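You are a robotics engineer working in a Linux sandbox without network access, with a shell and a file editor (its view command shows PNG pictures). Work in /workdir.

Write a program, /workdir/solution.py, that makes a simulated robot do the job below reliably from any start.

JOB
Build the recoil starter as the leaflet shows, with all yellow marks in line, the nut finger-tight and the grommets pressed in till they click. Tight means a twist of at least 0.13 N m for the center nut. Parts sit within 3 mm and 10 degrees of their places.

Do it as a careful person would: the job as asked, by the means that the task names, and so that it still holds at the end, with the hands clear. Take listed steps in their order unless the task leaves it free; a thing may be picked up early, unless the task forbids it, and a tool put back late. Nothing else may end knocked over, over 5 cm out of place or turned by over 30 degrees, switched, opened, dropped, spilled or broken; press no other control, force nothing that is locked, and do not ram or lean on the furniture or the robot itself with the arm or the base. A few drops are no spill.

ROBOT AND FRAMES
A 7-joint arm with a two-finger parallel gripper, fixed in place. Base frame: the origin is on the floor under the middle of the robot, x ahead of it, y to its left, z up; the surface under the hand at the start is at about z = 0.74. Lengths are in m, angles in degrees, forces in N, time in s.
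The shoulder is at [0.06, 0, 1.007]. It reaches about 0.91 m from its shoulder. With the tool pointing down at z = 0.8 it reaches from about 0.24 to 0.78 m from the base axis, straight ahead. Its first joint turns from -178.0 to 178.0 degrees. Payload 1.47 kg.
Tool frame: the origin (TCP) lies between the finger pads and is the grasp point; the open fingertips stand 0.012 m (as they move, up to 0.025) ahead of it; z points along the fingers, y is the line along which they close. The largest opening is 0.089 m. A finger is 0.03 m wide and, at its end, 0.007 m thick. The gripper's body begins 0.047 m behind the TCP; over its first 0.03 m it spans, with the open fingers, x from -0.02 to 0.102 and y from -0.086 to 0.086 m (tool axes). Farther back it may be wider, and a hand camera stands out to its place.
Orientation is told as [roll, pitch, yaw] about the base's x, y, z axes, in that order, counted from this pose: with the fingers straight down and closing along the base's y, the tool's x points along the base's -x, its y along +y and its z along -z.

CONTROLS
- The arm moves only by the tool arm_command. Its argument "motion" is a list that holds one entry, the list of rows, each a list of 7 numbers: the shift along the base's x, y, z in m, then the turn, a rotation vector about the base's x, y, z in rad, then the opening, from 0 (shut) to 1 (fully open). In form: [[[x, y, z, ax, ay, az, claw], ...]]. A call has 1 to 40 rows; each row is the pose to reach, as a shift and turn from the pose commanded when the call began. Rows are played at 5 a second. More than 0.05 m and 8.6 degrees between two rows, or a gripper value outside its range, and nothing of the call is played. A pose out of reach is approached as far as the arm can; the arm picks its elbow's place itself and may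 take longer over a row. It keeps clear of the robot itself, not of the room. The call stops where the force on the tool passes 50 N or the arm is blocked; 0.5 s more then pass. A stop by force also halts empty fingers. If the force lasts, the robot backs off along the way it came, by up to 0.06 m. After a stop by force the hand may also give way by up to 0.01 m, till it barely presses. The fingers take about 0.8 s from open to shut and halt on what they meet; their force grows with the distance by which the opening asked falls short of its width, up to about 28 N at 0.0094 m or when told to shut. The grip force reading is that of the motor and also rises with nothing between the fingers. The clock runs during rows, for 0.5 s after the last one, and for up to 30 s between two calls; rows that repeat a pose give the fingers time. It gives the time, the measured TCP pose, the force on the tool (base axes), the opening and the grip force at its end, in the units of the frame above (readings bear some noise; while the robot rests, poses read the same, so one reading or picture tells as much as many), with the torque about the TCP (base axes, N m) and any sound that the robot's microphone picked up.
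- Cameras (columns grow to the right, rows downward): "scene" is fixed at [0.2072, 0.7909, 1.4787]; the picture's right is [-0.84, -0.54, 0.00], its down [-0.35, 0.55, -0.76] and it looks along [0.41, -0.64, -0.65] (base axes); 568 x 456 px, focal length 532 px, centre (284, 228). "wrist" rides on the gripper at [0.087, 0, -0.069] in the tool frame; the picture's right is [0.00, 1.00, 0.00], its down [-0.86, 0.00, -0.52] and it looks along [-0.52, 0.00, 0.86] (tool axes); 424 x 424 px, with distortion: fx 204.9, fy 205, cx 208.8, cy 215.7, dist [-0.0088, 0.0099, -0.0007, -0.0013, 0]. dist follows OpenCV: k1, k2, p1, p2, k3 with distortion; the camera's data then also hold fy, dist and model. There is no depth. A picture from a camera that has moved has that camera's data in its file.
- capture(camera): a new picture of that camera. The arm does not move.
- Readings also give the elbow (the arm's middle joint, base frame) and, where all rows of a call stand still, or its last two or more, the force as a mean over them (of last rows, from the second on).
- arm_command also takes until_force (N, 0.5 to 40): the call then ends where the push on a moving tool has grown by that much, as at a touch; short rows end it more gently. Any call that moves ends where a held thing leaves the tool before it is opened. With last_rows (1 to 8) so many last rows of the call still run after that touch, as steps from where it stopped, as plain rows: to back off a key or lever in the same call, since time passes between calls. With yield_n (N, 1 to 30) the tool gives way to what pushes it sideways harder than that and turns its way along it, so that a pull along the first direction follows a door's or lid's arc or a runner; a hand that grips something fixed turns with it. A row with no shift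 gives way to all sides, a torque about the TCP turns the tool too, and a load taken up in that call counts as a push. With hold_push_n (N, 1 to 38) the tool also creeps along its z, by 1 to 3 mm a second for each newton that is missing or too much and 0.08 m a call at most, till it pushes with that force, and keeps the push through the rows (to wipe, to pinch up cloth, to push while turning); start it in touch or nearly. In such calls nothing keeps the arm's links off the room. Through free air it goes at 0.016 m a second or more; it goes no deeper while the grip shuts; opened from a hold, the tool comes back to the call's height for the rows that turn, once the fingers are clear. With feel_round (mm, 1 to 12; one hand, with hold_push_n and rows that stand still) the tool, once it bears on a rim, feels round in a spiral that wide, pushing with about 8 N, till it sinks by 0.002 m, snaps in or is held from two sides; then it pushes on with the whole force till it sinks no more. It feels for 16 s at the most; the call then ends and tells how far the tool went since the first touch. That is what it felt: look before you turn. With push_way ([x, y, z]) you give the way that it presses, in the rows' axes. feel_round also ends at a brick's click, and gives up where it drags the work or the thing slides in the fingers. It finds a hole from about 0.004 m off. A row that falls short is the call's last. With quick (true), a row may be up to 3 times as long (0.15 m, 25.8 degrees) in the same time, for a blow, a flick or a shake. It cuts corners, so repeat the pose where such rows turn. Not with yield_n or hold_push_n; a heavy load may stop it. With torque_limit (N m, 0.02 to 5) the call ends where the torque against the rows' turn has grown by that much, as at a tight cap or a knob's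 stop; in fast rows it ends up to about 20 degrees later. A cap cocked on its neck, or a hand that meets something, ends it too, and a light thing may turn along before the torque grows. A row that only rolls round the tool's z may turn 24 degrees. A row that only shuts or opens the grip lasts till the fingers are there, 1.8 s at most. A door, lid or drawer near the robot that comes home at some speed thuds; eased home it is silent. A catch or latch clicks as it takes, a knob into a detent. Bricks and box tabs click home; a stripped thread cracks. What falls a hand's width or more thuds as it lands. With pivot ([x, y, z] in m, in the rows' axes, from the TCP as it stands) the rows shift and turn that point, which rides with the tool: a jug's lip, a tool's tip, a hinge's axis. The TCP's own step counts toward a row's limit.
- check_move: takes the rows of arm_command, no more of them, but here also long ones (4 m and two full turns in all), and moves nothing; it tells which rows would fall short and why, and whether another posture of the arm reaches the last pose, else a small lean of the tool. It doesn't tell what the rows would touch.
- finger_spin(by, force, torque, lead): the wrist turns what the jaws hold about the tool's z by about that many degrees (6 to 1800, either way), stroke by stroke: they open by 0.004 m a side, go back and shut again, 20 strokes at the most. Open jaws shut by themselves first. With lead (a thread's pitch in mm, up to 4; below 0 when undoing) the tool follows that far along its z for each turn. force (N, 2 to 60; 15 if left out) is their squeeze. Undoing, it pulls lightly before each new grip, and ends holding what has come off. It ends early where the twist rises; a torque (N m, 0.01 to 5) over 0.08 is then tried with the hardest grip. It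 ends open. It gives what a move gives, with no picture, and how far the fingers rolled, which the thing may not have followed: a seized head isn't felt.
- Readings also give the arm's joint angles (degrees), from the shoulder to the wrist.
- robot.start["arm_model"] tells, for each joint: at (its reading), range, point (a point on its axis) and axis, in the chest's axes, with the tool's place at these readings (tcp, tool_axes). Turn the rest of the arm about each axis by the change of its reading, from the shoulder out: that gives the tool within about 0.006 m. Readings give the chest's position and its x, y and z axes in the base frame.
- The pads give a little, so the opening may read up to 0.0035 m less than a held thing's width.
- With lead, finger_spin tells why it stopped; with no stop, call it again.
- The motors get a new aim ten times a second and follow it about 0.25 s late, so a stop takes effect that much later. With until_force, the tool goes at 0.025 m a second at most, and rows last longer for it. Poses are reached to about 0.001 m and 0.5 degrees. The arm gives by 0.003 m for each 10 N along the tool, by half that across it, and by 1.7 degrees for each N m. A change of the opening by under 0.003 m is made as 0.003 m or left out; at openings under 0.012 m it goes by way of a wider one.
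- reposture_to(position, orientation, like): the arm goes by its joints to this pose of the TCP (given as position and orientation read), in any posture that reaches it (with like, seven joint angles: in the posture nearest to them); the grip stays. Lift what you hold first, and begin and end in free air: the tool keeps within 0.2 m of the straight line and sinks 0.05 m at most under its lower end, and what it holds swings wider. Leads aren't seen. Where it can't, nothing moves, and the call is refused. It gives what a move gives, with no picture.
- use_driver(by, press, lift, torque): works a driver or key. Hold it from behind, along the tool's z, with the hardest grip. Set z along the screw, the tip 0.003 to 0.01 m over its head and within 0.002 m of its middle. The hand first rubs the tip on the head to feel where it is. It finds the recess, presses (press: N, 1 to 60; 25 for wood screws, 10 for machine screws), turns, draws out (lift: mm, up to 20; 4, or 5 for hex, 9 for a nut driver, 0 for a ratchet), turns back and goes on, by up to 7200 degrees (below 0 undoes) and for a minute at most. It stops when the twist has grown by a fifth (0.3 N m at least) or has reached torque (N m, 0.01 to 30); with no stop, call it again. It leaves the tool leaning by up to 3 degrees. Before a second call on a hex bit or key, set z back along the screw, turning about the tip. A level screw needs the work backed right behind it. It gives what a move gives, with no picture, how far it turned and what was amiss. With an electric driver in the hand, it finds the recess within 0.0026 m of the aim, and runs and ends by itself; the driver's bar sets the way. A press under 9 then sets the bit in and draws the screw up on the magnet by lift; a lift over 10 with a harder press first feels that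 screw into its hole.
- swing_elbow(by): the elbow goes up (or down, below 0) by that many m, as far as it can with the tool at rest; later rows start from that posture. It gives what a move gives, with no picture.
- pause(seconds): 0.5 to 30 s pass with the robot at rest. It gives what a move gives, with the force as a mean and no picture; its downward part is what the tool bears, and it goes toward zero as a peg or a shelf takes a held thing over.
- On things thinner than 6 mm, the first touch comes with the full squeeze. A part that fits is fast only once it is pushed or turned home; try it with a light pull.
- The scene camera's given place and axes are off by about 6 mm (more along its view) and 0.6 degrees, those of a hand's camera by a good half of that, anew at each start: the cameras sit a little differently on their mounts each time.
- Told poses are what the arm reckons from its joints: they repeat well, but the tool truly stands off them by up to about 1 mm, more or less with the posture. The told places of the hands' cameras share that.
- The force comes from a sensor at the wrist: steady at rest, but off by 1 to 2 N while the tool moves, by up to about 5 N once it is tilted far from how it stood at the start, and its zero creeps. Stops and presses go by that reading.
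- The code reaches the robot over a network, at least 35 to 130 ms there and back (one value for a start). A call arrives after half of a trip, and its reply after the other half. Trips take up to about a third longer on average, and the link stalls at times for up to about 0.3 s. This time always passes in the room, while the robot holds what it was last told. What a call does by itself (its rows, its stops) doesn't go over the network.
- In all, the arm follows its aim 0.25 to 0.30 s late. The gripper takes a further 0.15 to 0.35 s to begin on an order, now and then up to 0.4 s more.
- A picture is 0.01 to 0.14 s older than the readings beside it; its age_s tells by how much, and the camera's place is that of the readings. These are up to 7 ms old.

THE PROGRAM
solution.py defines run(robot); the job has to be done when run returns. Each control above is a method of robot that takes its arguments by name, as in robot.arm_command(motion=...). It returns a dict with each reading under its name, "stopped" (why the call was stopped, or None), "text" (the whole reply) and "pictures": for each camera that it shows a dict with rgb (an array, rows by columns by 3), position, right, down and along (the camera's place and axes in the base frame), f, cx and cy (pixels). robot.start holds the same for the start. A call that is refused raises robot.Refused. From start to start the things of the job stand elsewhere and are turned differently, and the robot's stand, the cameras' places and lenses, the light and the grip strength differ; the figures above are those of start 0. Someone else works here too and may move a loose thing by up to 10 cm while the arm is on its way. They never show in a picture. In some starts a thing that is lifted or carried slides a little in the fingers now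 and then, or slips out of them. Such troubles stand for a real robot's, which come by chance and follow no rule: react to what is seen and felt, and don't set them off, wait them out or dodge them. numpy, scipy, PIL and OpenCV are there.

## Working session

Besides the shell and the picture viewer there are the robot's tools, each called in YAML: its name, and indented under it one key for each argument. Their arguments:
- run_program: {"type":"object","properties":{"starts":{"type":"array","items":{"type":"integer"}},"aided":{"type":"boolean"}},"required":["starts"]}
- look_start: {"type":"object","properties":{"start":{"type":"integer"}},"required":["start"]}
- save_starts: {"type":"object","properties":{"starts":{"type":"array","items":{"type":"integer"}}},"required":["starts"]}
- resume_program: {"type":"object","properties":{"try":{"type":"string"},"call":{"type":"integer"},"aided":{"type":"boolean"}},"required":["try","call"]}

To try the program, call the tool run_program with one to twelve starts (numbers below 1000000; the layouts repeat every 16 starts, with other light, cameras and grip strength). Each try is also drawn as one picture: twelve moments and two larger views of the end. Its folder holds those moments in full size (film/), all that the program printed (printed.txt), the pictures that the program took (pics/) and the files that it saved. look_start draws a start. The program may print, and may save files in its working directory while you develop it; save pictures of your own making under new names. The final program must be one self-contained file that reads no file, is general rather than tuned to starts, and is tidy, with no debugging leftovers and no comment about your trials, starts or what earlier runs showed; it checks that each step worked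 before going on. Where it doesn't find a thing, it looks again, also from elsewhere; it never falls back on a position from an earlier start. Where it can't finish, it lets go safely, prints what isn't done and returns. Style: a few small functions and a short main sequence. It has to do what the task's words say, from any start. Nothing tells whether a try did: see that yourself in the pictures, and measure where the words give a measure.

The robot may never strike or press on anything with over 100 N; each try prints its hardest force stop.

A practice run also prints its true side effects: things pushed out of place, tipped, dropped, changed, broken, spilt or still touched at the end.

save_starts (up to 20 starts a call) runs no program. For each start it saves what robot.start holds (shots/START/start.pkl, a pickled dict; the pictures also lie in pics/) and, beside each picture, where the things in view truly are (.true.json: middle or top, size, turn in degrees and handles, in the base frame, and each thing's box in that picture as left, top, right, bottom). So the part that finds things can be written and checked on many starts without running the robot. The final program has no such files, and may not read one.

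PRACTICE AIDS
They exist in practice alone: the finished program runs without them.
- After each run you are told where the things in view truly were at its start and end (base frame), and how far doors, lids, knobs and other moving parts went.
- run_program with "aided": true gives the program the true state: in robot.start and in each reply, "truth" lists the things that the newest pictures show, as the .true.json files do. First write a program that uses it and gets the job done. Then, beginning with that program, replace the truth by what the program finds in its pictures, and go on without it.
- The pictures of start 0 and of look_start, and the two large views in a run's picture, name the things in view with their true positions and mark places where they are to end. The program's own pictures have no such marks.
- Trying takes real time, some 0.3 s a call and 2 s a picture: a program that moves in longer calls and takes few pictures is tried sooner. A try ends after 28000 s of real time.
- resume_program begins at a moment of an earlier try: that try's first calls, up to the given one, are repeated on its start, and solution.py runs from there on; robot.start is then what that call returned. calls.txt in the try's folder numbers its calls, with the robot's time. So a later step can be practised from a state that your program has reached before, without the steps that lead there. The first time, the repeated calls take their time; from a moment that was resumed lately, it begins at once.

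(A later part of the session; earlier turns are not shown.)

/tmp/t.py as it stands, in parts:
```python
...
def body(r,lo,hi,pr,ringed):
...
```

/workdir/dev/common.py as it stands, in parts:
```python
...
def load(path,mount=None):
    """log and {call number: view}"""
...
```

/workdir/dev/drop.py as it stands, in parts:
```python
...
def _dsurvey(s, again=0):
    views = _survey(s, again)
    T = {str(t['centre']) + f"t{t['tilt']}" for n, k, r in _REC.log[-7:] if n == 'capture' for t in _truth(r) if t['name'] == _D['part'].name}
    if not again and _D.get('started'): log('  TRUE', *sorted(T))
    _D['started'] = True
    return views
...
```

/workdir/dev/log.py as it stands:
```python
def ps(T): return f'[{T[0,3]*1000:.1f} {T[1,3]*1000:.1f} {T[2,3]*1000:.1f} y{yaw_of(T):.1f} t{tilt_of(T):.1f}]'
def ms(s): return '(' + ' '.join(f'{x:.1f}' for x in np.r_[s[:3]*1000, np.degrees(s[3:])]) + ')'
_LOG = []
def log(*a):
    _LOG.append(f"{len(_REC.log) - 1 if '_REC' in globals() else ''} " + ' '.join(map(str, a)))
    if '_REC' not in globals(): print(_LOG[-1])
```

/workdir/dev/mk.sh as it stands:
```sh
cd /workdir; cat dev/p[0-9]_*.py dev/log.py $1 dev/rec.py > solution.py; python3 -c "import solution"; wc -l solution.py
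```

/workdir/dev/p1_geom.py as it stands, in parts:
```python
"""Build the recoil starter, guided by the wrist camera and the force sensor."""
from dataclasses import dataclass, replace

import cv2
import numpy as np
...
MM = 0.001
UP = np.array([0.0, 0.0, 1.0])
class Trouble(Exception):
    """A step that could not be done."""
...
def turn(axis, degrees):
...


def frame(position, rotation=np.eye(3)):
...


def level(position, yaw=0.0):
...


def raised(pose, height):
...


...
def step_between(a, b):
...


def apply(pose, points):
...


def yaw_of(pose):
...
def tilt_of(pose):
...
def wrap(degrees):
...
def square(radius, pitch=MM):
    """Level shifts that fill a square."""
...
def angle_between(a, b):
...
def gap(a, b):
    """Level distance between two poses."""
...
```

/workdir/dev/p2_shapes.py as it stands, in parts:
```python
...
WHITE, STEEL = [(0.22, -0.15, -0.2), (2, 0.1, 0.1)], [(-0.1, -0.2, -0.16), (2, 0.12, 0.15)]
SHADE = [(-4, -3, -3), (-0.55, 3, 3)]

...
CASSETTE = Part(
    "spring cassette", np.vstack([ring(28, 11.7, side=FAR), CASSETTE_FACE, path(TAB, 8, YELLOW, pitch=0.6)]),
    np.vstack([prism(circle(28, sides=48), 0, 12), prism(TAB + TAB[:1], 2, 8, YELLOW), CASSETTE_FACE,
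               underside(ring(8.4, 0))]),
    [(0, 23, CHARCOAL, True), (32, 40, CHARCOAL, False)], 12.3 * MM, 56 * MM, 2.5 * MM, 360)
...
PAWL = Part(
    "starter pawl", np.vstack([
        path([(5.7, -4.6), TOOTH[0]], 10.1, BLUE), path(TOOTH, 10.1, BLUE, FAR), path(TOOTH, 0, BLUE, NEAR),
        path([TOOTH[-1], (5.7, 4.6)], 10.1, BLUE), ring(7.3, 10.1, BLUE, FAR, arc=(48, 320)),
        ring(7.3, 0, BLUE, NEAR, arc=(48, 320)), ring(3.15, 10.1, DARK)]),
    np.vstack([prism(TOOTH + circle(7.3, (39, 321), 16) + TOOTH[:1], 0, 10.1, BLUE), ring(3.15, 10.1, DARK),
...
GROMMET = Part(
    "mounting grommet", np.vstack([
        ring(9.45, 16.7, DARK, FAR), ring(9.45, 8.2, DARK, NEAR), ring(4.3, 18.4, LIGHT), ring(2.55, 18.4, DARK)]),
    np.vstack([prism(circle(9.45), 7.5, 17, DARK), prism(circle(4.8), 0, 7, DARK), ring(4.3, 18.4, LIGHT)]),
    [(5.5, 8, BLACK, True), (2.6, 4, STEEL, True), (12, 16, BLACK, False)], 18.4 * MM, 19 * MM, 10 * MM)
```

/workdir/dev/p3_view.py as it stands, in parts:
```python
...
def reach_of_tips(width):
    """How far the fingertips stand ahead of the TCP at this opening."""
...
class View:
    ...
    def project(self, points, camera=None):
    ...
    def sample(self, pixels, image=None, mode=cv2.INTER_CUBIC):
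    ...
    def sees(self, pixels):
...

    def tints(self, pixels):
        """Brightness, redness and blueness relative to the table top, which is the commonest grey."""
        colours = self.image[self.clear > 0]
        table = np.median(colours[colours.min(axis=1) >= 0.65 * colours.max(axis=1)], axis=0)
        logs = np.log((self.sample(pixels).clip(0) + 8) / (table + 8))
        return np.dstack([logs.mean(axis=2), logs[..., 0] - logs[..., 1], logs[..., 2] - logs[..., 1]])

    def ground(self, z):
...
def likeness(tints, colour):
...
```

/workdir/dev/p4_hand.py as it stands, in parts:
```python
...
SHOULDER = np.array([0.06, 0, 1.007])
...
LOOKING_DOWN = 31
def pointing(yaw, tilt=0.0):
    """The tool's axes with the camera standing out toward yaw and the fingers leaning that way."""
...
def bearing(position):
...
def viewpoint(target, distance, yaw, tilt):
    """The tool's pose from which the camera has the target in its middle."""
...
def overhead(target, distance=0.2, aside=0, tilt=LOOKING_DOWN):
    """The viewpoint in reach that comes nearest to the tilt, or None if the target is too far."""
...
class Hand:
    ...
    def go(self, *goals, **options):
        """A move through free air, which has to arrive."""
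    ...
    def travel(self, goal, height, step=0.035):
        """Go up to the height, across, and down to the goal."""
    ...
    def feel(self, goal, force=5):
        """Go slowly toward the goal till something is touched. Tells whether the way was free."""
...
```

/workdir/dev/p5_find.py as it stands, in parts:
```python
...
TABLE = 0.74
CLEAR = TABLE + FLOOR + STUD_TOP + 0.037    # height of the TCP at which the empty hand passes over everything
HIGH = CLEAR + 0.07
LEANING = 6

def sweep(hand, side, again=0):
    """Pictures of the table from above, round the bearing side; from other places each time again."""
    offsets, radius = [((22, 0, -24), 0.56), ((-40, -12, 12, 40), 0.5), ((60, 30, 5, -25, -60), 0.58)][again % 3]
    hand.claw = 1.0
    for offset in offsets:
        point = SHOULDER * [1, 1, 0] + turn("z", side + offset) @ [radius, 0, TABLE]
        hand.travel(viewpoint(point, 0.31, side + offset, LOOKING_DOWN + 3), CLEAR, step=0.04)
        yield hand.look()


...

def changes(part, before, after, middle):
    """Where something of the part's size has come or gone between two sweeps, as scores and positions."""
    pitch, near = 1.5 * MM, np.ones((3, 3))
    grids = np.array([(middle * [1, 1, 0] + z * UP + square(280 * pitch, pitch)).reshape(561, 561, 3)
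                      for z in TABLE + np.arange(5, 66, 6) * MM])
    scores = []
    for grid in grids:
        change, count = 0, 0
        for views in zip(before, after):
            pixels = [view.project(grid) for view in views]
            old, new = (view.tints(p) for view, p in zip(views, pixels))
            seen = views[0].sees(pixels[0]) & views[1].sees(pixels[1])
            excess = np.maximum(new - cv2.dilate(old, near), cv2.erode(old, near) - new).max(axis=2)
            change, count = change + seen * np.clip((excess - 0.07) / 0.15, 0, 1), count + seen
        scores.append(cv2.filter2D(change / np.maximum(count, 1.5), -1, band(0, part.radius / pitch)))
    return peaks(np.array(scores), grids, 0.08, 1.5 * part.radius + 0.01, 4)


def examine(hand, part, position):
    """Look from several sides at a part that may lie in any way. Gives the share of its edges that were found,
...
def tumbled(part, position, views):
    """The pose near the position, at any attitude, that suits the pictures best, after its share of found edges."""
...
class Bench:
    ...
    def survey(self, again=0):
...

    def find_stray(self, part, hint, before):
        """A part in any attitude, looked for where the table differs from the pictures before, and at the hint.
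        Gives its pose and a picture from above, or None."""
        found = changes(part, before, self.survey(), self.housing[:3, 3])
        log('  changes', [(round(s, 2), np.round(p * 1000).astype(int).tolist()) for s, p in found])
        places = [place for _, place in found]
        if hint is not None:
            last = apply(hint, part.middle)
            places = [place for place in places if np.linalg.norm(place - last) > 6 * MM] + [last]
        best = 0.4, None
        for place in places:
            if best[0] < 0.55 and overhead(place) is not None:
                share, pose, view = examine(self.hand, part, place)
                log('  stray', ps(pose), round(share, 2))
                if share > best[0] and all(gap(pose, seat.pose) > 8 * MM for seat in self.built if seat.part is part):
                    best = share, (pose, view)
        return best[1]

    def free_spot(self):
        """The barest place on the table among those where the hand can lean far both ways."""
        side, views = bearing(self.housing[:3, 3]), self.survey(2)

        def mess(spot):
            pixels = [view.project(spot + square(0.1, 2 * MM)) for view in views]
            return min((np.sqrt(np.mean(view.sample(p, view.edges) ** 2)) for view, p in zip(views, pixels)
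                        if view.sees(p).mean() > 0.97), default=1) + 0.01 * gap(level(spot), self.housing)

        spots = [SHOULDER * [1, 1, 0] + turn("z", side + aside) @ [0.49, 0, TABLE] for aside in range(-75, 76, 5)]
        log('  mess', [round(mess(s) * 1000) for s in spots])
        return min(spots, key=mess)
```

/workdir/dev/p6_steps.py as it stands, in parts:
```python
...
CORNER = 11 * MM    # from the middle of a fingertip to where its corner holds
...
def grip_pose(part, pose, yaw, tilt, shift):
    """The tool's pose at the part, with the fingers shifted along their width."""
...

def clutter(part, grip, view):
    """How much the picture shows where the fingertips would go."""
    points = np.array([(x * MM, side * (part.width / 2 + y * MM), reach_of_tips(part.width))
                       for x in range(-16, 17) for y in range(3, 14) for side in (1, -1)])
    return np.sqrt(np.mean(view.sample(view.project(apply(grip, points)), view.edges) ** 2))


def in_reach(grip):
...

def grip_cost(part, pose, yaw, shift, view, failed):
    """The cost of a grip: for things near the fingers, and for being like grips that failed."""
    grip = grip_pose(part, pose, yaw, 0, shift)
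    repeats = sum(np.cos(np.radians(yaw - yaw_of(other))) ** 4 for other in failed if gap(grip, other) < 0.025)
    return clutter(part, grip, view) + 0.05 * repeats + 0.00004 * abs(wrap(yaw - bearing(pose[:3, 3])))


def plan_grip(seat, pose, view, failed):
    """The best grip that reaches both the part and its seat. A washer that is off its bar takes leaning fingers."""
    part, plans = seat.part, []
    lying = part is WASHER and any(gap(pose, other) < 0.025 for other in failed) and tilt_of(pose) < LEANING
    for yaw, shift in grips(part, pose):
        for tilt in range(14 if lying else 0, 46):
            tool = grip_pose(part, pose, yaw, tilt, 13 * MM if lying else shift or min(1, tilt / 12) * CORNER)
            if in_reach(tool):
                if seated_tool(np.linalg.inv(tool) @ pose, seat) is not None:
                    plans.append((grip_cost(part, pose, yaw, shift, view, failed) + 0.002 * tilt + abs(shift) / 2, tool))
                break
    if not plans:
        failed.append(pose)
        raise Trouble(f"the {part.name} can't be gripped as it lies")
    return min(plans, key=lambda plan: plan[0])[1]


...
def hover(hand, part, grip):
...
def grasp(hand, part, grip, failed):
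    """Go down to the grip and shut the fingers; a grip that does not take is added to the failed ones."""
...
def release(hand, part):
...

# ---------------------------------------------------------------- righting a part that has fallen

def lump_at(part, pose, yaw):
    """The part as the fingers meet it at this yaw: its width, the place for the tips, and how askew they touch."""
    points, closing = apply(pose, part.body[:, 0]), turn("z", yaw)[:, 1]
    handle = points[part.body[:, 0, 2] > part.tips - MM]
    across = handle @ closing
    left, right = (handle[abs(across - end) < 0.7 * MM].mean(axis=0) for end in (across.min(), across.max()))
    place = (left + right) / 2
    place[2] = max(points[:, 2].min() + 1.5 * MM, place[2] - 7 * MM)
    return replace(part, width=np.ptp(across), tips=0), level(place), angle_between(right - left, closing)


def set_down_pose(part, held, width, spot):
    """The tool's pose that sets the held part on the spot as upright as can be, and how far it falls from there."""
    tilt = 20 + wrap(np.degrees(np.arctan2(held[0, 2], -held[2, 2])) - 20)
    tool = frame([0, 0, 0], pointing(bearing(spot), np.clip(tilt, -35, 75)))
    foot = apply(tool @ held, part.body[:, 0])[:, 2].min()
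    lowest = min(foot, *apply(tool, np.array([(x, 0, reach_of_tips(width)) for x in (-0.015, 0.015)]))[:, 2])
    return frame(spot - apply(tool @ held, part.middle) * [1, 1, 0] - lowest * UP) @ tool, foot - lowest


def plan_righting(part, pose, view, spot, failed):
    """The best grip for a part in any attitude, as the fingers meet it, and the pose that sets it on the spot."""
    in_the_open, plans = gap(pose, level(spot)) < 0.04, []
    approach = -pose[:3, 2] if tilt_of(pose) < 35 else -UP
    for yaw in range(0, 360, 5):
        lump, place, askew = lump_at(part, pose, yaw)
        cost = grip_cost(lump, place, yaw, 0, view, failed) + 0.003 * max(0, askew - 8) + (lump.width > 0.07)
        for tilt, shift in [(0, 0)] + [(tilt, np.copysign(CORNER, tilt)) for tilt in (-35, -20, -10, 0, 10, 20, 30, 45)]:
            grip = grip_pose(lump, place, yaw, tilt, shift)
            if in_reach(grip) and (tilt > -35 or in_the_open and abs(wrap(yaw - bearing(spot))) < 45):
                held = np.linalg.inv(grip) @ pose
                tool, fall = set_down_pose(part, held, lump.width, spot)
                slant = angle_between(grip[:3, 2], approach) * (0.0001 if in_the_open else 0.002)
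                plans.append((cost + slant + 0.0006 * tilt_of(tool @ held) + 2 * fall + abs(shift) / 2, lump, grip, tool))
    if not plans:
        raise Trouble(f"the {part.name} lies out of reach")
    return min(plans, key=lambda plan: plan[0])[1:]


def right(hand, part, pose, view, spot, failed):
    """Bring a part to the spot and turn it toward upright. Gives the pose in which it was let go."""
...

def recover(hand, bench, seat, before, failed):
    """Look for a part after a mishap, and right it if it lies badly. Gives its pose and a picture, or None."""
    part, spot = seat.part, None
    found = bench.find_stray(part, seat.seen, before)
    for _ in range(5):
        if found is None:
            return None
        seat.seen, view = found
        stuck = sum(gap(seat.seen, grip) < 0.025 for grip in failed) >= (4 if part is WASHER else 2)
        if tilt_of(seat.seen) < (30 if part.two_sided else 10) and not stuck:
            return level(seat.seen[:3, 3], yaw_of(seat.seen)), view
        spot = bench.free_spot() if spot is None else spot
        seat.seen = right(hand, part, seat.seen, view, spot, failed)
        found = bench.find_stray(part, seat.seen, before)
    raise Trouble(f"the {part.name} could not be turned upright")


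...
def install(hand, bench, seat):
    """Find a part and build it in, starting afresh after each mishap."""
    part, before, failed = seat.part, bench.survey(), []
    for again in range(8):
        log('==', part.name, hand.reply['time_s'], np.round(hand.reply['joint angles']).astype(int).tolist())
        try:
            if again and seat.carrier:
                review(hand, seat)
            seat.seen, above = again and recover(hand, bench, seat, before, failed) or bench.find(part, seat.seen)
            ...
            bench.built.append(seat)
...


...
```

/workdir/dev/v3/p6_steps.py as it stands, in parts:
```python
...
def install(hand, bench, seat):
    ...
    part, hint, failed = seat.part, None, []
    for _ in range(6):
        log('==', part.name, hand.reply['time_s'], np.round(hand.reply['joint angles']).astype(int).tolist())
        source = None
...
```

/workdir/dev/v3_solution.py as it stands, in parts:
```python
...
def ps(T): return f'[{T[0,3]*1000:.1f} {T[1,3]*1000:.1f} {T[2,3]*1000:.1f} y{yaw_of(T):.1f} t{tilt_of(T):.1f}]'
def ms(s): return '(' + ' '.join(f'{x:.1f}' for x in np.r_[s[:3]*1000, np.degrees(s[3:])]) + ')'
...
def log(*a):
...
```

View /tmp/a.png

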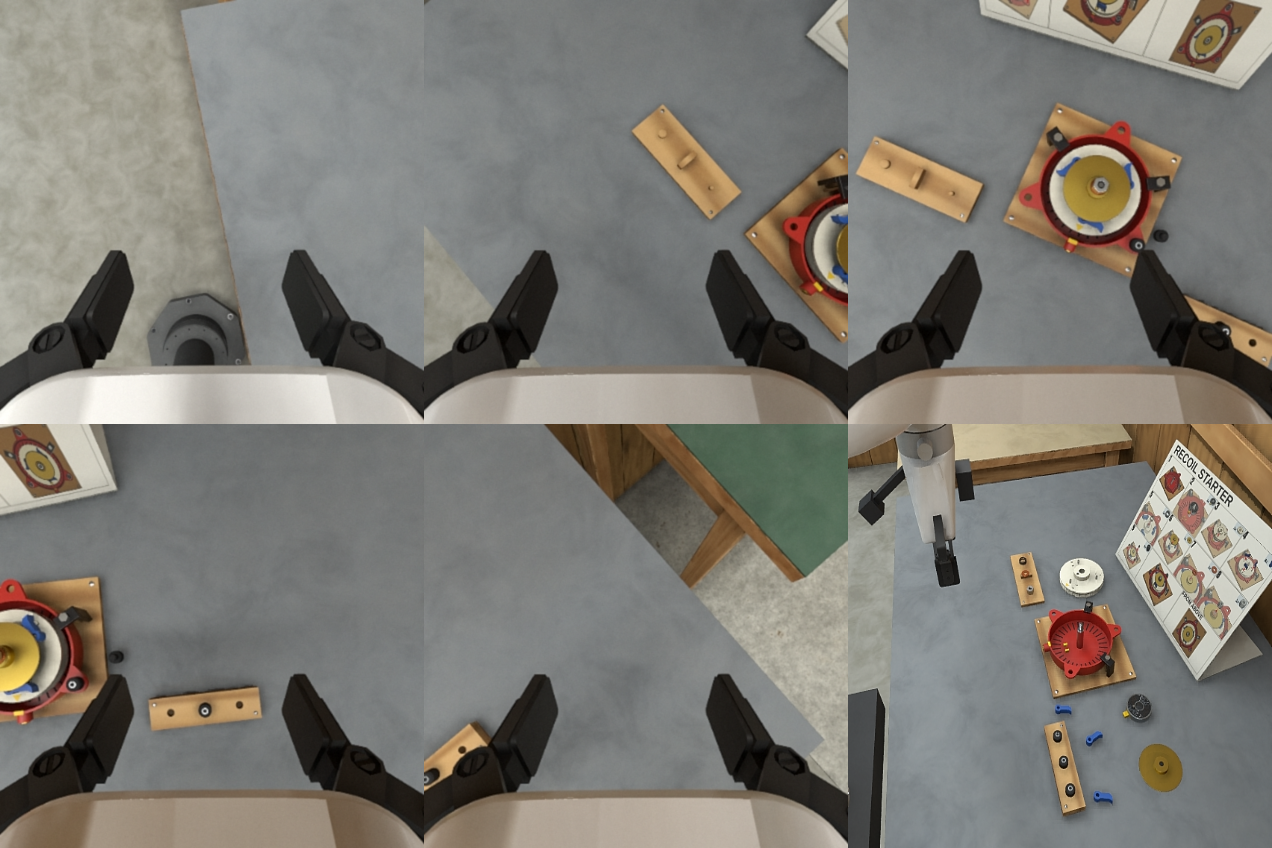

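```bash
cd /workdir; python3 - <<'E'
import re
def sub(f,a,b):
    s=open(f).read(); assert s.count(a)==1,(f,a,s.count(a)); open(f,'w').write(s.replace(a,b))
f='dev/p1_geom.py'
sub(f,'from dataclasses import dataclass, replace\n','from dataclasses import dataclass, replace\nfrom functools import cached_property\n')
f='dev/p3_view.py'
sub(f,'''    def tints(self, pixels):
        """Brightness, redness and blueness relative to the table top, which is the commonest grey."""
        colours = self.image[self.clear > 0]
        table = np.median(colours[colours.min(axis=1) >= 0.65 * colours.max(axis=1)], axis=0)
        logs = np.log((self.sample(pixels).clip(0) + 8) / (table + 8))
        return np.dstack([logs.mean(axis=2), logs[..., 0] - logs[..., 1], logs[..., 2] - logs[..., 1]])
''','''    @cached_property
    def table(self):
        """The colour of the table top, which is the commonest grey."""
        colours = self.image[self.clear > 0]
        return np.median(colours[colours.min(axis=1) >= 0.65 * colours.max(axis=1)], axis=0)

    def tints(self, pixels):
        """Brightness, redness and blueness relative to the table top."""
        logs = np.log((self.sample(pixels).clip(0) + 8) / (self.table + 8))
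        return np.dstack([logs.mean(axis=2), logs[..., 0] - logs[..., 1], logs[..., 2] - logs[..., 1]])

    def clutter(self, points, coloured=0.0):
        """How much shows at each point: the strength of edges, and so much more where it is not grey."""
        pixels = self.project(points)
        return np.hypot(self.sample(pixels, self.edges), coloured * (1 - likeness(self.tints(pixels), GREY)))[0]
''')
sub('dev/p2_shapes.py','SHADE = [(-4, -3, -3), (-0.55, 3, 3)]','SHADE, GREY = [(-4, -3, -3), (-0.55, 3, 3)], [(-4, -0.22, -0.3), (4, 0.22, 0.3)]')
f='dev/p5_find.py'
sub(f,'[((22, 0, -24), 0.56), ((-40, -12, 12, 40), 0.5), ((60, 30, 5, -25, -60), 0.58)]','[((24, 0, -24, -48), 0.56), ((-40, -12, 12, 40), 0.5), ((60, 30, 5, -25, -60), 0.58)]')
sub(f,'''def changes(part, before, after, middle):''','def changes(part, before, after):')
sub(f,'''    pitch, near = 1.5 * MM, np.ones((3, 3))
    grids = np.array([(middle * [1, 1, 0] + z * UP + square(280 * pitch, pitch)).reshape(561, 561, 3)
                      for z in TABLE + np.arange(5, 66, 6) * MM])
''','''    pitch, near, middle = 1.5 * MM, np.ones((3, 3)), np.mean([view.camera[:3, 3] for view in after], axis=0)
    grids = np.array([(middle * [1, 1, 0] + z * UP + square(360 * pitch, pitch)).reshape(721, 721, 3)
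                      for z in TABLE + np.arange(5, 66, 6) * MM], np.float32)
''')
s=open(f).read()
i=s.index('\n\n\n\n    def find_stray')
s=s[:i]+'''

    def find_stray(self, part, hint, before):
        """A part in any attitude, looked for at the hint, then where the table differs from the pictures before.
        Gives its pose and a picture from above, or None."""
        found = changes(part, before, self.survey())
        log('  changes', [(round(s, 2), np.round(p * 1000).astype(int).tolist()) for s, p in found])
        places = [place for _, place in found]
        if hint is not None:
            last = apply(hint, part.middle)
            places = [last] + [place for place in places if np.linalg.norm(place - last) > 6 * MM]
        best = 0.4, None
        for place in places:
            if best[0] < 0.55 and overhead(place) is not None:
                share, pose, view = examine(self.hand, part, place)
                log('  stray', ps(pose), round(share, 2))
                if share > best[0] and all(gap(pose, seat.pose) > 8 * MM for seat in self.built if seat.part is part):
                    best = share, (pose, view)
        return best[1]

    def free_spot(self):
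        """The barest place on the table among those where the hand can lean far both ways."""
        def mess(side):
            points = on_table(side, 0.53) + square(0.11, 2 * MM)
            seen = [np.where(view.sees(view.project(points)), view.clutter(points, 0.1), -1) for view in self.views]
            return np.mean(np.minimum(np.max(seen, axis=0) ** 2, 0.04))

        log('  mess', [round(mess(s) ** .5 * 1000) for s in range(-40, 46, 5)])
        return on_table(min(range(-40, 46, 5), key=mess), 0.51)
'''
open(f,'w').write(s)
sub(f,'''def sweep(hand''','''def on_table(side, radius):
    """The point of the table top at this bearing and distance from the shoulder."""
    return SHOULDER * [1, 1, 0] + turn("z", side) @ [radius, 0, TABLE]


def sweep(hand''')
sub(f,'''        point = SHOULDER * [1, 1, 0] + turn("z", side + offset) @ [radius, 0, TABLE]
        hand.travel(viewpoint(point, 0.31, side + offset, LOOKING_DOWN + 3), CLEAR, step=0.04)
''','''        hand.travel(viewpoint(on_table(side + offset, radius), 0.31, side + offset, LOOKING_DOWN + 3), CLEAR, step=0.04)
''')
f='dev/p6_steps.py'
sub(f,'''def clutter(part, grip, view):
    """How much the picture shows where the fingertips would go."""
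    points = np.array([(x * MM, side * (part.width / 2 + y * MM), reach_of_tips(part.width))
                       for x in range(-16, 17) for y in range(3, 14) for side in (1, -1)])
    return np.sqrt(np.mean(view.sample(view.project(apply(grip, points)), view.edges) ** 2))
''','''def crowding(part, grip, view, coloured=0.0):
    """How much the picture shows where the fingertips would go."""
    points = np.array([(x * MM, side * (part.width / 2 + y * MM), reach_of_tips(part.width))
                       for x in range(-16, 17) for y in range(3, 14) for side in (1, -1)])
    return np.sqrt(np.mean(view.clutter(apply(grip, points), coloured) ** 2))


def repeats(grip, failed):
    """How many of the failed grips are like this one."""
    return sum((grip[:3, 1] @ other[:3, 1]) ** 4 / (1 + (gap(grip, other) / 0.012) ** 2) for other in failed)
''')
sub(f,'''def grip_cost(part, pose, yaw, shift, view, failed):
    """The cost of a grip: for things near the fingers, and for being like grips that failed."""
    grip = grip_pose(part, pose, yaw, 0, shift)
    repeats = sum(np.cos(np.radians(yaw - yaw_of(other))) ** 4 for other in failed if gap(grip, other) < 0.025)
    return clutter(part, grip, view) + 0.05 * repeats + 0.00004 * abs(wrap(yaw - bearing(pose[:3, 3])))
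''','''def grip_cost(grip, shift, failed):
    """What speaks against a grip: a turned wrist, a hold by the fingers' corners, and failures of its like."""
    return 0.00004 * abs(wrap(yaw_of(grip) - bearing(grip[:3, 3]))) + abs(shift) / 2 + 0.06 * repeats(grip, failed)
''')
sub(f,'''                    plans.append((grip_cost(part, pose, yaw, shift, view, failed) + 0.002 * tilt + abs(shift) / 2, tool))
''','''                    cost = crowding(part, grip_pose(part, pose, yaw, 0, shift), view) + 0.002 * tilt
                    plans.append((cost + grip_cost(tool, shift, failed), tool))
''')
s=open(f).read()
i=s.index('def lump_at'); j=s.index('def recover')
s=s[:i]+'''def lump_at(part, pose, yaw):
    """The part as the fingers meet it at this yaw, the place that their tips have to reach at the least,
    and how askew they touch it."""
    points, closing = apply(pose, part.body[:, 0]), turn("z", yaw)[:, 1]
    handle = points[part.body[:, 0, 2] > part.tips - MM]
    across = handle @ closing
    touches = [handle[abs(across - end) < 0.7 * MM] for end in (across.min(), across.max())]
    left, right = (touch.mean(axis=0) for touch in touches)
    place = (left + right) / 2
    tips = max(points[:, 2].min() + 1.5 * MM, place[2] - 7 * MM)
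    place[2] = min(touch[:, 2].max() for touch in touches) - 4.5 * MM
    return replace(part, width=np.ptp(across), tips=tips - place[2]), level(place), angle_between(right - left, closing)


def set_down_pose(part, held, width, spot):
    """The tool's pose that sets the held part on the spot as upright as can be, and how far it falls from there."""
    tilt = 20 + wrap(np.degrees(np.arctan2(held[0, 2], -held[2, 2])) - 20)
    tool = frame([0, 0, 0], pointing(bearing(spot), np.clip(tilt, *LEANS)))
    foot = apply(tool @ held, part.body[:, 0])[:, 2].min()
    lowest = min(foot, *apply(tool, np.array([(x, 0, reach_of_tips(width)) for x in (-0.015, 0.015)]))[:, 2])
    return frame(spot - apply(tool @ held, part.middle) * [1, 1, 0] - lowest * UP) @ tool, foot - lowest


def plan_righting(part, pose, view, spot, failed):
    """The best grip for a part in any attitude, and the part as the fingers meet it."""
    in_the_open, side, plans = gap(pose, level(spot)) < 0.06, bearing(pose[:3, 3]), []
    far_lean = np.interp(gap(pose, level(SHOULDER)), [0.64, 0.74], [0, 30])
    approach = -pose[:3, 2] if LEANING < tilt_of(pose) < 35 else pointing(side, far_lean)[:, 2]
    holds_by = [(0, 0), (0, -CORNER)] + [(tilt, np.copysign(CORNER, tilt)) for tilt in (-35, -20, -10, 0, 10, 20, 30, 45)]
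    for yaw in range(0, 360, 5):
        lump, place, askew = lump_at(part, pose, yaw)
        for tilt, shift in holds_by:
            grip = grip_pose(lump, place, yaw, tilt, shift)
            if in_reach(grip) and (tilt > LEANS[0] or in_the_open and abs(wrap(yaw - side)) < 45):
                held = np.linalg.inv(grip) @ pose
                tool, fall = set_down_pose(part, held, lump.width, spot)
                cost = (crowding(lump, grip, view, 0.1) + grip_cost(grip, shift, failed) + (lump.width > 0.07)
                        + 0.003 * max(0, askew - 8) + 0.0006 * tilt_of(tool @ held) + 2 * fall
                        + angle_between(grip[:3, 2], approach) * (0.0001 if in_the_open else 0.002))
                plans.append((cost, grip, lump))
    if not plans:
        raise Trouble(f"the {part.name} lies out of reach")
    return min(plans, key=lambda plan: plan[0])[1:]


def right(hand, part, pose, view, spot, failed):
    """Bring a part to the spot and turn it toward upright. Gives the pose in which it was let go."""
    grip, lump = plan_righting(part, pose, view, spot, failed)
    log('  right', ps(grip), round(lump.width * 1000), round(lump.tips * 1000, 1))
    try:
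        hover(hand, lump, grip)
        grasp(hand, lump, grip, failed)
        held = np.linalg.inv(hand.pose) @ pose
        tool, _ = set_down_pose(part, held, lump.width, spot)
        log('  right ->', ps(tool), 'part', ps(tool @ held))
        hand.go(raised(hand.aim, 0.015), step=0.005)
        hand.travel(raised(tool, 0.025), HIGH - 0.02 if gap(grip, tool) > 0.08 else CLEAR - 0.03, step=0.025)
        hand.feel(raised(tool, -5 * MM), force=3)
        log('  right at', ms(step_between(tool, hand.pose)), hand.width, np.round(hand.reply['joint angles']).astype(int).tolist(), (hand.reply['stopped'] or '')[17:50])
        return hand.pose @ held
    finally:
        release(hand, lump)


'''+s[j:]
s=s.replace('''# ---------------------------------------------------------------- righting a part that has fallen
''','''# ---------------------------------------------------------------- righting a part that has fallen

LEANS = (-35, 63)   # the tilts of the tool at which the camera and the wrist still clear the table

''').replace('for again in range(8):','for again in range(10):').replace('''    for _ in range(5):
        if found is None''','''    for _ in range(6):
        if found is None''')
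open(f,'w').write(s)
E
cat > /tmp/a.py <<'E'
exec(open('/workdir/dev/common.py').read())
import time
for run,k,part,ks in [('017_start94',362,GROMMET,None),('017_start90',145,PAWL,None),('017_start91',44,CASSETTE,None)]:
    L,V=load('runs/'+run)
    notes=open('runs/'+run+'/notes.txt').read().split('\n')
    l=[l for l in notes if 'stray' in l and int(l.split()[0])>k][0]; n=int(l.split()[0])
    views=[V[i] for i in V if n-8<i<=n]
    pos=np.array([float(x) for x in l.split('[')[1].split()[:3]])/1000
    true={GROMMET:[.624,.079,.749],PAWL:[.668,.17,.785],CASSETTE:[.793,.105,.746]}[part]
    share,pose=tumbled(part,np.array(true),views); print(run,share,ps(pose))
    failed=[]
    for _ in range(4):
        t=time.time(); grip,lump=plan_righting(part,pose,views[0],on_table(-35,.51),failed); failed.append(grip)
        tool,fall=set_down_pose(part,np.linalg.inv(grip)@pose,lump.width,on_table(-35,.51))
        print(ps(grip),round(lump.width*1000),round(lump.tips*1000,1),ps(tool@np.linalg.inv(grip)@pose),round(fall*1000),round(time.time()-t,1))
E
timeout 500 python3 /tmp/a.py
```

```text
017_start94 0.7080899178064787 [623.5 79.2 757.6 y-165.5 t177.7]
[624.9 68.4 765.7 y-80.0 t180.0] 19 -2.2 [471.3 -287.5 756.1 y-125.0 t117.2] 0 2.5
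[616.7 70.2 765.7 y-125.0 t180.0] 19 -2.3 [471.1 -287.5 755.8 y-99.5 t115.5] 0 2.6
[631.4 72.1 765.7 y-40.0 t180.0] 19 -2.3 [471.3 -287.7 756.4 y-145.2 t118.7] 0 1.8
[628.5 88.7 765.7 y60.0 t180.0] 19 -2.3 [471.0 -288.1 756.3 y81.4 t118.3] 0 1.5
017_start90 0.7434037837196378 [655.8 169.7 783.5 y-20.1 t87.3]
[664.5 182.8 805.1 y110.0 t180.0] 31 -2.6 [486.7 -284.6 754.8 y-150.7 t45.2] 0 1.8
[664.5 182.8 805.1 y110.0 t180.0] 31 -2.6 [486.7 -284.6 754.8 y-150.7 t45.2] 0 1.8
[675.3 181.0 805.2 y50.0 t180.0] 36 -1.4 [480.6 -284.0 743.7 y-120.2 t31.0] 0 1.8
[662.7 163.0 805.5 y60.0 t180.0] 36 -1.0 [482.0 -283.3 756.5 y-124.9 t26.2] 13 1.8
017_start91 0.882268361753063 [791.4 110.4 740.0 y-72.5 t1.5]
[792.7 105.7 765.3 y10.0 t150.0] 66 -3.2 [479.9 -288.4 740.3 y-117.5 t0.6] 0 0.5
[792.7 105.7 765.3 y10.0 t150.0] 66 -3.2 [479.9 -288.4 740.3 y-117.5 t0.6] 0 0.3
[785.3 99.9 765.5 y40.0 t135.0] 65 -3.3 [481.7 -290.1 740.6 y-147.5 t1.2] 0 0.4
[792.9 108.1 766.3 y-55.0 t160.0] 56 -6.3 [474.9 -288.7 740.5 y-52.5 t1.0] 0 0.3
```

```bash
cd /workdir; sed -i 's/^WHICH = .*/WHICH = lambda r: [1, 2, 7, r.choice([10, 11]), 12]/; s/_REC.log\[-7:\]/_REC.log[-9:]/' dev/drop.py; sh dev/mk.sh dev/drop.py; python3 -c "import ast;ast.parse(open('solution.py').read())"
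```

```text
1299 solution.py
```

run_program:
  starts: [96,97,98,99,100,101]
  aided: true

```text
start 96: the program ran to its end; ended at 1363 s after 689 calls; force stops 0; side effects: none; picture: runs/018_start96/film.png
truly, at the start (base frame, m): spring cassette middle [0.74, 0.005, 0.75], turned -104.0 degrees; rope pulley middle [0.721, 0.455, 0.752], turned -55.0 degrees; starter pawl middle [0.539, 0.072, 0.745], turned -95.0 degrees; starter pawl middle [0.609, 0.044, 0.745], turned -89.0 degrees; starter pawl middle [0.648, -0.002, 0.745], turned -78.0 degrees; friction spring middle [0.557, 0.5, 0.752], turned -97.0 degrees; pawl retainer middle [0.826, -0.108, 0.745], turned -121.0 degrees; copper washer middle [0.555, 0.445, 0.757], turned -90.0 degrees; center nut middle [0.555, 0.39, 0.754], turned -90.0 degrees; mounting grommet middle [0.535, 0.005, 0.755], turned -90.0 degrees; mounting grommet middle [0.535, -0.045, 0.755], turned -90.0 degrees; mounting grommet middle [0.535, -0.095, 0.755], turned -90.0 degrees
truly, at the end (base frame, m): spring cassette middle [0.67, -0.084, 0.764], turned -93.0 degrees; rope pulley middle [0.721, 0.455, 0.752], turned -55.0 degrees; starter pawl middle [0.539, 0.072, 0.745], turned -95.0 degrees; starter pawl middle [0.609, 0.044, 0.745], turned -89.0 degrees; starter pawl middle [0.648, -0.002, 0.745], turned -79.0 degrees; friction spring middle [0.557, 0.5, 0.752], turned -97.0 degrees; pawl retainer middle [0.826, -0.108, 0.745], turned -121.0 degrees; copper washer middle [0.555, 0.445, 0.757], turned -90.0 degrees; center nut middle [0.555, 0.39, 0.754], turned -90.0 degrees; mounting grommet middle [0.535, 0.005, 0.755], turned -90.0 degrees; mounting grommet middle [0.535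, -0.045, 0.755], turned -90.0 degrees; mounting grommet middle [0.535, -0.095, 0.755], turned -90.0 degrees
spring cassette: the arm hook
spring cassette: no loose spring cassette was found
spring cassette: no loose spring cassette was found
spring cassette: no loose spring cassette was found
spring cassette: no loose spring cassette was found
spring cassette: no loose spring cassette was found
spring cassette: no loose spring cassette was found
spring cassette: no loose spring cassette was found
spring cassette: no loose spring cassette was found
spring cassette: no loose spring cassette was found
Not done: the spring cassette could not be fitted.

start 97: the program ran to its end; ended at 2144 s after 684 calls; force stops 0; side effects: none; picture: runs/018_start97/film.png
truly, at the start (base frame, m): spring cassette middle [0.712, 0.004, 0.75], turned -106.0 degrees; rope pulley middle [0.673, 0.443, 0.752], turned -87.0 degrees; starter pawl middle [0.616, 0.02, 0.745], turned -78.0 degrees; starter pawl middle [0.619, -0.045, 0.745], turned -111.0 degrees; starter pawl middle [0.629, -0.113, 0.745], turned -77.0 degrees; friction spring middle [0.555, 0.5, 0.752], turned -90.0 degrees; pawl retainer middle [0.765, -0.128, 0.745], turned -86.0 degrees; copper washer middle [0.555, 0.445, 0.757], turned -90.0 degrees; center nut middle [0.555, 0.39, 0.754], turned -85.0 degrees; mounting grommet middle [0.535, 0.005, 0.755], turned -90.0 degrees; mounting grommet middle [0.535, -0.045, 0.755], turned -90.0 degrees; mounting grommet middle [0.535, -0.095, 0.755], turned -90.0 degrees
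truly, at the end (base frame, m): spring cassette middle [0.644, 0.195, 0.761], turned 31.0 degrees; rope pulley middle [0.682, 0.412, 0.752], turned -91.0 degrees; starter pawl middle [0.616, 0.02, 0.745], turned -78.0 degrees; starter pawl middle [0.619, -0.045, 0.745], turned -111.0 degrees; starter pawl middle [0.629, -0.113, 0.745], turned -77.0 degrees; friction spring middle [0.555, 0.5, 0.752], turned -90.0 degrees; pawl retainer middle [0.765, -0.128, 0.745], turned -86.0 degrees; copper washer middle [0.555, 0.445, 0.757], turned -90.0 degrees; center nut middle [0.555, 0.39, 0.754], turned -85.0 degrees; mounting grommet middle [0.535, 0.005, 0.755], turned -90.0 degrees; mounting grommet middle [0.535, -0.045, 0.755], turned -90.0 degrees; mounting grommet middle [0.535, -0.095, 0.755], turned -90.0 degrees; leaflet middle [0.966, 0.182, 0.873], turned -84.0 degrees
spring cassette: the arm hook
rope pulley: the arm hook
rope pulley: the rope pulley does not go into its seat
rope pulley: the rope pulley does not go into its seat
rope pulley: the rope pulley does not go into its seat
rope pulley: the rope pulley does not go into its seat
rope pulley: the rope pulley does not go into its seat
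rope pulley: the rope pulley does not go into its seat
rope pulley: the arm stopped in row 4: the held thing left the tool; the commanded pose is now the measured one
rope pulley: the rope pulley does not go into its seat
rope pulley: the rope pulley does not go into its seat
Not done: the rope pulley could not be fitted.

start 98: the program ran to its end; ended at 1843 s after 585 calls; force stops 0; side effects: none; picture: runs/018_start98/film.png
truly, at the start (base frame, m): spring cassette middle [0.718, 0.029, 0.75], turned -86.0 degrees; rope pulley middle [0.678, 0.448, 0.752], turned -89.0 degrees; starter pawl middle [0.609, -0.01, 0.745], turned -81.0 degrees; starter pawl middle [0.611, -0.055, 0.745], turned -105.0 degrees; starter pawl middle [0.615, -0.147, 0.745], turned -112.0 degrees; friction spring middle [0.555, 0.5, 0.752], turned -90.0 degrees; pawl retainer middle [0.725, -0.103, 0.745], turned -100.0 degrees; copper washer middle [0.555, 0.445, 0.757], turned -90.0 degrees; center nut middle [0.555, 0.39, 0.754], turned -90.0 degrees; mounting grommet middle [0.535, 0.005, 0.755], turned -90.0 degrees; mounting grommet middle [0.535, -0.045, 0.755], turned -90.0 degrees; mounting grommet middle [0.535, -0.095, 0.755], turned -90.0 degrees
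truly, at the end (base frame, m): spring cassette middle [0.642, 0.206, 0.761], turned 164.0 degrees; rope pulley middle [0.456, -0.214, 0.752], turned -54.0 degrees; starter pawl middle [0.609, -0.01, 0.745], turned -81.0 degrees; starter pawl middle [0.611, -0.055, 0.745], turned -105.0 degrees; starter pawl middle [0.615, -0.147, 0.745], turned -112.0 degrees; friction spring middle [0.555, 0.5, 0.752], turned -90.0 degrees; pawl retainer middle [0.725, -0.103, 0.745], turned -100.0 degrees; copper washer middle [0.555, 0.445, 0.757], turned -90.0 degrees; center nut middle [0.555, 0.39, 0.754], turned -90.0 degrees; mounting grommet middle [0.535, 0.005, 0.755], turned -90.0 degrees; mounting grommet middle [0.535, -0.045, 0.755], turned -90.0 degrees; mounting grommet middle [0.535, -0.095, 0.755], turned -90.0 degrees
spring cassette: the arm hook
rope pulley: the arm hook
rope pulley: the rope pulley does not go into its seat
rope pulley: the rope pulley does not go into its seat
rope pulley: the rope pulley is not where it was seen
rope pulley: the rope pulley does not go into its seat
rope pulley: the rope pulley does not go into its seat
rope pulley: the rope pulley does not go into its seat
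rope pulley: the rope pulley does not go into its seat
rope pulley: the rope pulley does not go into its seat
rope pulley: the rope pulley does not go into its seat
Not done: the rope pulley could not be fitted.

start 99: the program ran to its end; ended at 562 s after 253 calls; force stops 0; side effects: none; picture: runs/018_start99/film.png
truly, at the start (base frame, m): spring cassette middle [0.74, -0.005, 0.75], turned -96.0 degrees; rope pulley middle [0.707, 0.442, 0.752], turned -85.0 degrees; starter pawl middle [0.65, 0.05, 0.745], turned -74.0 degrees; starter pawl middle [0.621, -0.019, 0.745], turned -98.0 degrees; starter pawl middle [0.618, -0.123, 0.745], turned -107.0 degrees; friction spring middle [0.555, 0.5, 0.752], turned -90.0 degrees; pawl retainer middle [0.773, -0.101, 0.745], turned -84.0 degrees; copper washer middle [0.555, 0.445, 0.757], turned -90.0 degrees; center nut middle [0.558, 0.402, 0.754], turned -85.0 degrees; mounting grommet middle [0.535, 0.005, 0.755], turned -90.0 degrees; mounting grommet middle [0.535, -0.045, 0.755], turned -90.0 degrees; mounting grommet middle [0.535, -0.095, 0.755], turned -90.0 degrees
truly, at the end (base frame, m): spring cassette middle [0.639, 0.156, 0.761], turned -97.0 degrees; rope pulley middle [0.707, 0.442, 0.752], turned -85.0 degrees; starter pawl middle [0.65, 0.05, 0.745], turned -74.0 degrees; starter pawl middle [0.621, -0.019, 0.745], turned -98.0 degrees; starter pawl middle [0.618, -0.123, 0.745], turned -107.0 degrees; friction spring middle [0.555, 0.5, 0.752], turned -90.0 degrees; pawl retainer middle [0.773, -0.101, 0.745], turned -84.0 degrees; copper washer middle [0.555, 0.445, 0.757], turned -90.0 degrees; center nut middle [0.558, 0.402, 0.754], turned -85.0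 degrees; mounting grommet middle [0.535, 0.005, 0.755], turned -90.0 degrees; mounting grommet middle [0.535, -0.045, 0.755], turned -90.0 degrees; mounting grommet middle [0.535, -0.095, 0.755], turned -90.0 degrees; leaflet middle [0.933, 0.213, 0.873], turned -97.0 degrees
spring cassette: the arm hook
spring cassette: something is in the way of the fingers at the spring cassette
spring cassette: something is in the way of the fingers at the spring cassette
spring cassette: something is in the way of the fingers at the spring cassette
spring cassette: something is in the way of the fingers at the spring cassette
spring cassette: something is in the way of the fingers at the spring cassette
spring cassette: the spring cassette was missed
spring cassette: the spring cassette was missed
spring cassette: something is in the way of the fingers at the spring cassette
spring cassette: something is in the way of the fingers at the spring cassette
Not done: the spring cassette could not be fitted.

start 100: the program ran to its end; ended at 1613 s after 626 calls; force stops 0; side effects: none; picture: runs/018_start100/film.png
truly, at the start (base frame, m): spring cassette middle [0.744, 0.033, 0.75], turned -90.0 degrees; rope pulley middle [0.687, 0.413, 0.752], turned -95.0 degrees; starter pawl middle [0.659, 0.06, 0.745], turned -111.0 degrees; starter pawl middle [0.664, -0.03, 0.745], turned -108.0 degrees; starter pawl middle [0.617, -0.088, 0.745], turned -98.0 degrees; friction spring middle [0.555, 0.5, 0.752], turned -90.0 degrees; pawl retainer middle [0.743, -0.125, 0.745], turned -90.0 degrees; copper washer middle [0.555, 0.445, 0.757], turned -90.0 degrees; center nut middle [0.56, 0.404, 0.754], turned -91.0 degrees; mounting grommet middle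 [0.535, 0.005, 0.755], turned -90.0 degrees; mounting grommet middle [0.535, -0.045, 0.755], turned -90.0 degrees; mounting grommet middle [0.535, -0.095, 0.755], turned -90.0 degrees
truly, at the end (base frame, m): spring cassette middle [0.646, 0.199, 0.761], turned 76.0 degrees; rope pulley middle [0.686, 0.408, 0.752], turned -88.0 degrees; starter pawl middle [0.659, 0.06, 0.745], turned -111.0 degrees; starter pawl middle [0.664, -0.03, 0.745], turned -108.0 degrees; starter pawl middle [0.617, -0.088, 0.745], turned -98.0 degrees; friction spring middle [0.555, 0.5, 0.752], turned -90.0 degrees; pawl retainer middle [0.743, -0.125, 0.745], turned -90.0 degrees; copper washer middle [0.555, 0.445, 0.757], turned -90.0 degrees; center nut middle [0.56, 0.404, 0.754], turned -91.0 degrees; mounting grommet middle [0.535, 0.005, 0.755], turned -90.0 degrees; mounting grommet middle [0.535, -0.045, 0.755], turned -90.0 degrees; mounting grommet middle [0.535, -0.095, 0.755], turned -90.0 degrees; leaflet middle [0.932, 0.171, 0.873], turned -99.0 degrees
spring cassette: the arm hook
spring cassette: the spring cassette can't be gripped as it lies
spring cassette: the spring cassette can't be gripped as it lies
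spring cassette: the spring cassette is not in its seat
spring cassette: the spring cassette left the fingers
spring cassette: the spring cassette is not in its seat
rope pulley: the arm hook
rope pulley: the rope pulley does not go into its seat
rope pulley: the rope pulley does not go into its seat
rope pulley: the rope pulley does not go into its seat
rope pulley: the rope pulley does not go into its seat
rope pulley: the arm stopped in row 6: the held thing left the tool; the commanded pose is now the measured one
rope pulley: the arm fell short of its goal
rope pulley: the rope pulley does not go into its seat
rope pulley: the rope pulley does not go into its seat
rope pulley: the arm stopped in row 5: the held thing left the tool; the commanded pose is now the measured one
Not done: the rope pulley could not be fitted.

start 101: the program ran to its end; ended at 1563 s after 700 calls; force stops 0; side effects: none; picture: runs/018_start101/film.png
truly, at the start (base frame, m): spring cassette middle [0.748, 0.043, 0.75], turned -61.0 degrees; rope pulley middle [0.687, 0.446, 0.752], turned -82.0 degrees; starter pawl middle [0.639, 0.021, 0.745], turned -67.0 degrees; starter pawl middle [0.655, -0.047, 0.745], turned -103.0 degrees; starter pawl middle [0.68, -0.135, 0.745], turned -65.0 degrees; friction spring middle [0.555, 0.5, 0.752], turned -90.0 degrees; pawl retainer middle [0.77, -0.132, 0.745], turned -93.0 degrees; copper washer middle [0.555, 0.445, 0.757], turned -90.0 degrees; center nut middle [0.555, 0.39, 0.754], turned -90.0 degrees; mounting grommet middle [0.535, 0.005, 0.755], turned -90.0 degrees; mounting grommet middle [0.535, -0.045, 0.755], turned -90.0 degrees; mounting grommet middle [0.535, -0.095, 0.755], turned -90.0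 degrees
truly, at the end (base frame, m): rope pulley middle [0.641, 0.2, 0.775], turned -90.0 degrees; starter pawl middle [0.653, 0.243, 0.782], turned 60.0 degrees; starter pawl middle [0.597, 0.188, 0.782], turned -179.0 degrees; starter pawl middle [0.673, 0.168, 0.782], turned -60.0 degrees; pawl retainer middle [0.64, 0.199, 0.795], turned 105.0 degrees; center nut middle [0.64, 0.2, 0.808], turned 154.0 degrees; mounting grommet middle [0.535, 0.005, 0.755], turned -90.0 degrees; mounting grommet middle [0.594, 0.12, 0.777], turned -69.0 degrees; mounting grommet middle [0.804, 0.443, 0.749], turned -35.0 degrees; leaflet middle [0.936, 0.212, 0.873], turned -84.0 degrees
spring cassette: the arm hook
spring cassette: the spring cassette is not where it was seen
spring cassette: the spring cassette can't be gripped as it lies
spring cassette: the spring cassette can't be gripped as it lies
spring cassette: the spring cassette was missed
rope pulley: the arm hook
pawl retainer: the arm hook
center nut: the center nut did not come tight
mounting grommet: the arm hook
mounting grommet: the mounting grommet lies out of reach
mounting grommet: the mounting grommet lies out of reach
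mounting grommet: the mounting grommet lies out of reach
mounting grommet: the mounting grommet lies out of reach
mounting grommet: the mounting grommet lies out of reach
mounting grommet: the mounting grommet lies out of reach
mounting grommet: the mounting grommet lies out of reach
mounting grommet: the mounting grommet lies out of reach
mounting grommet: the mounting grommet lies out of reach
Not done: the mounting grommet could not be fitted.
```

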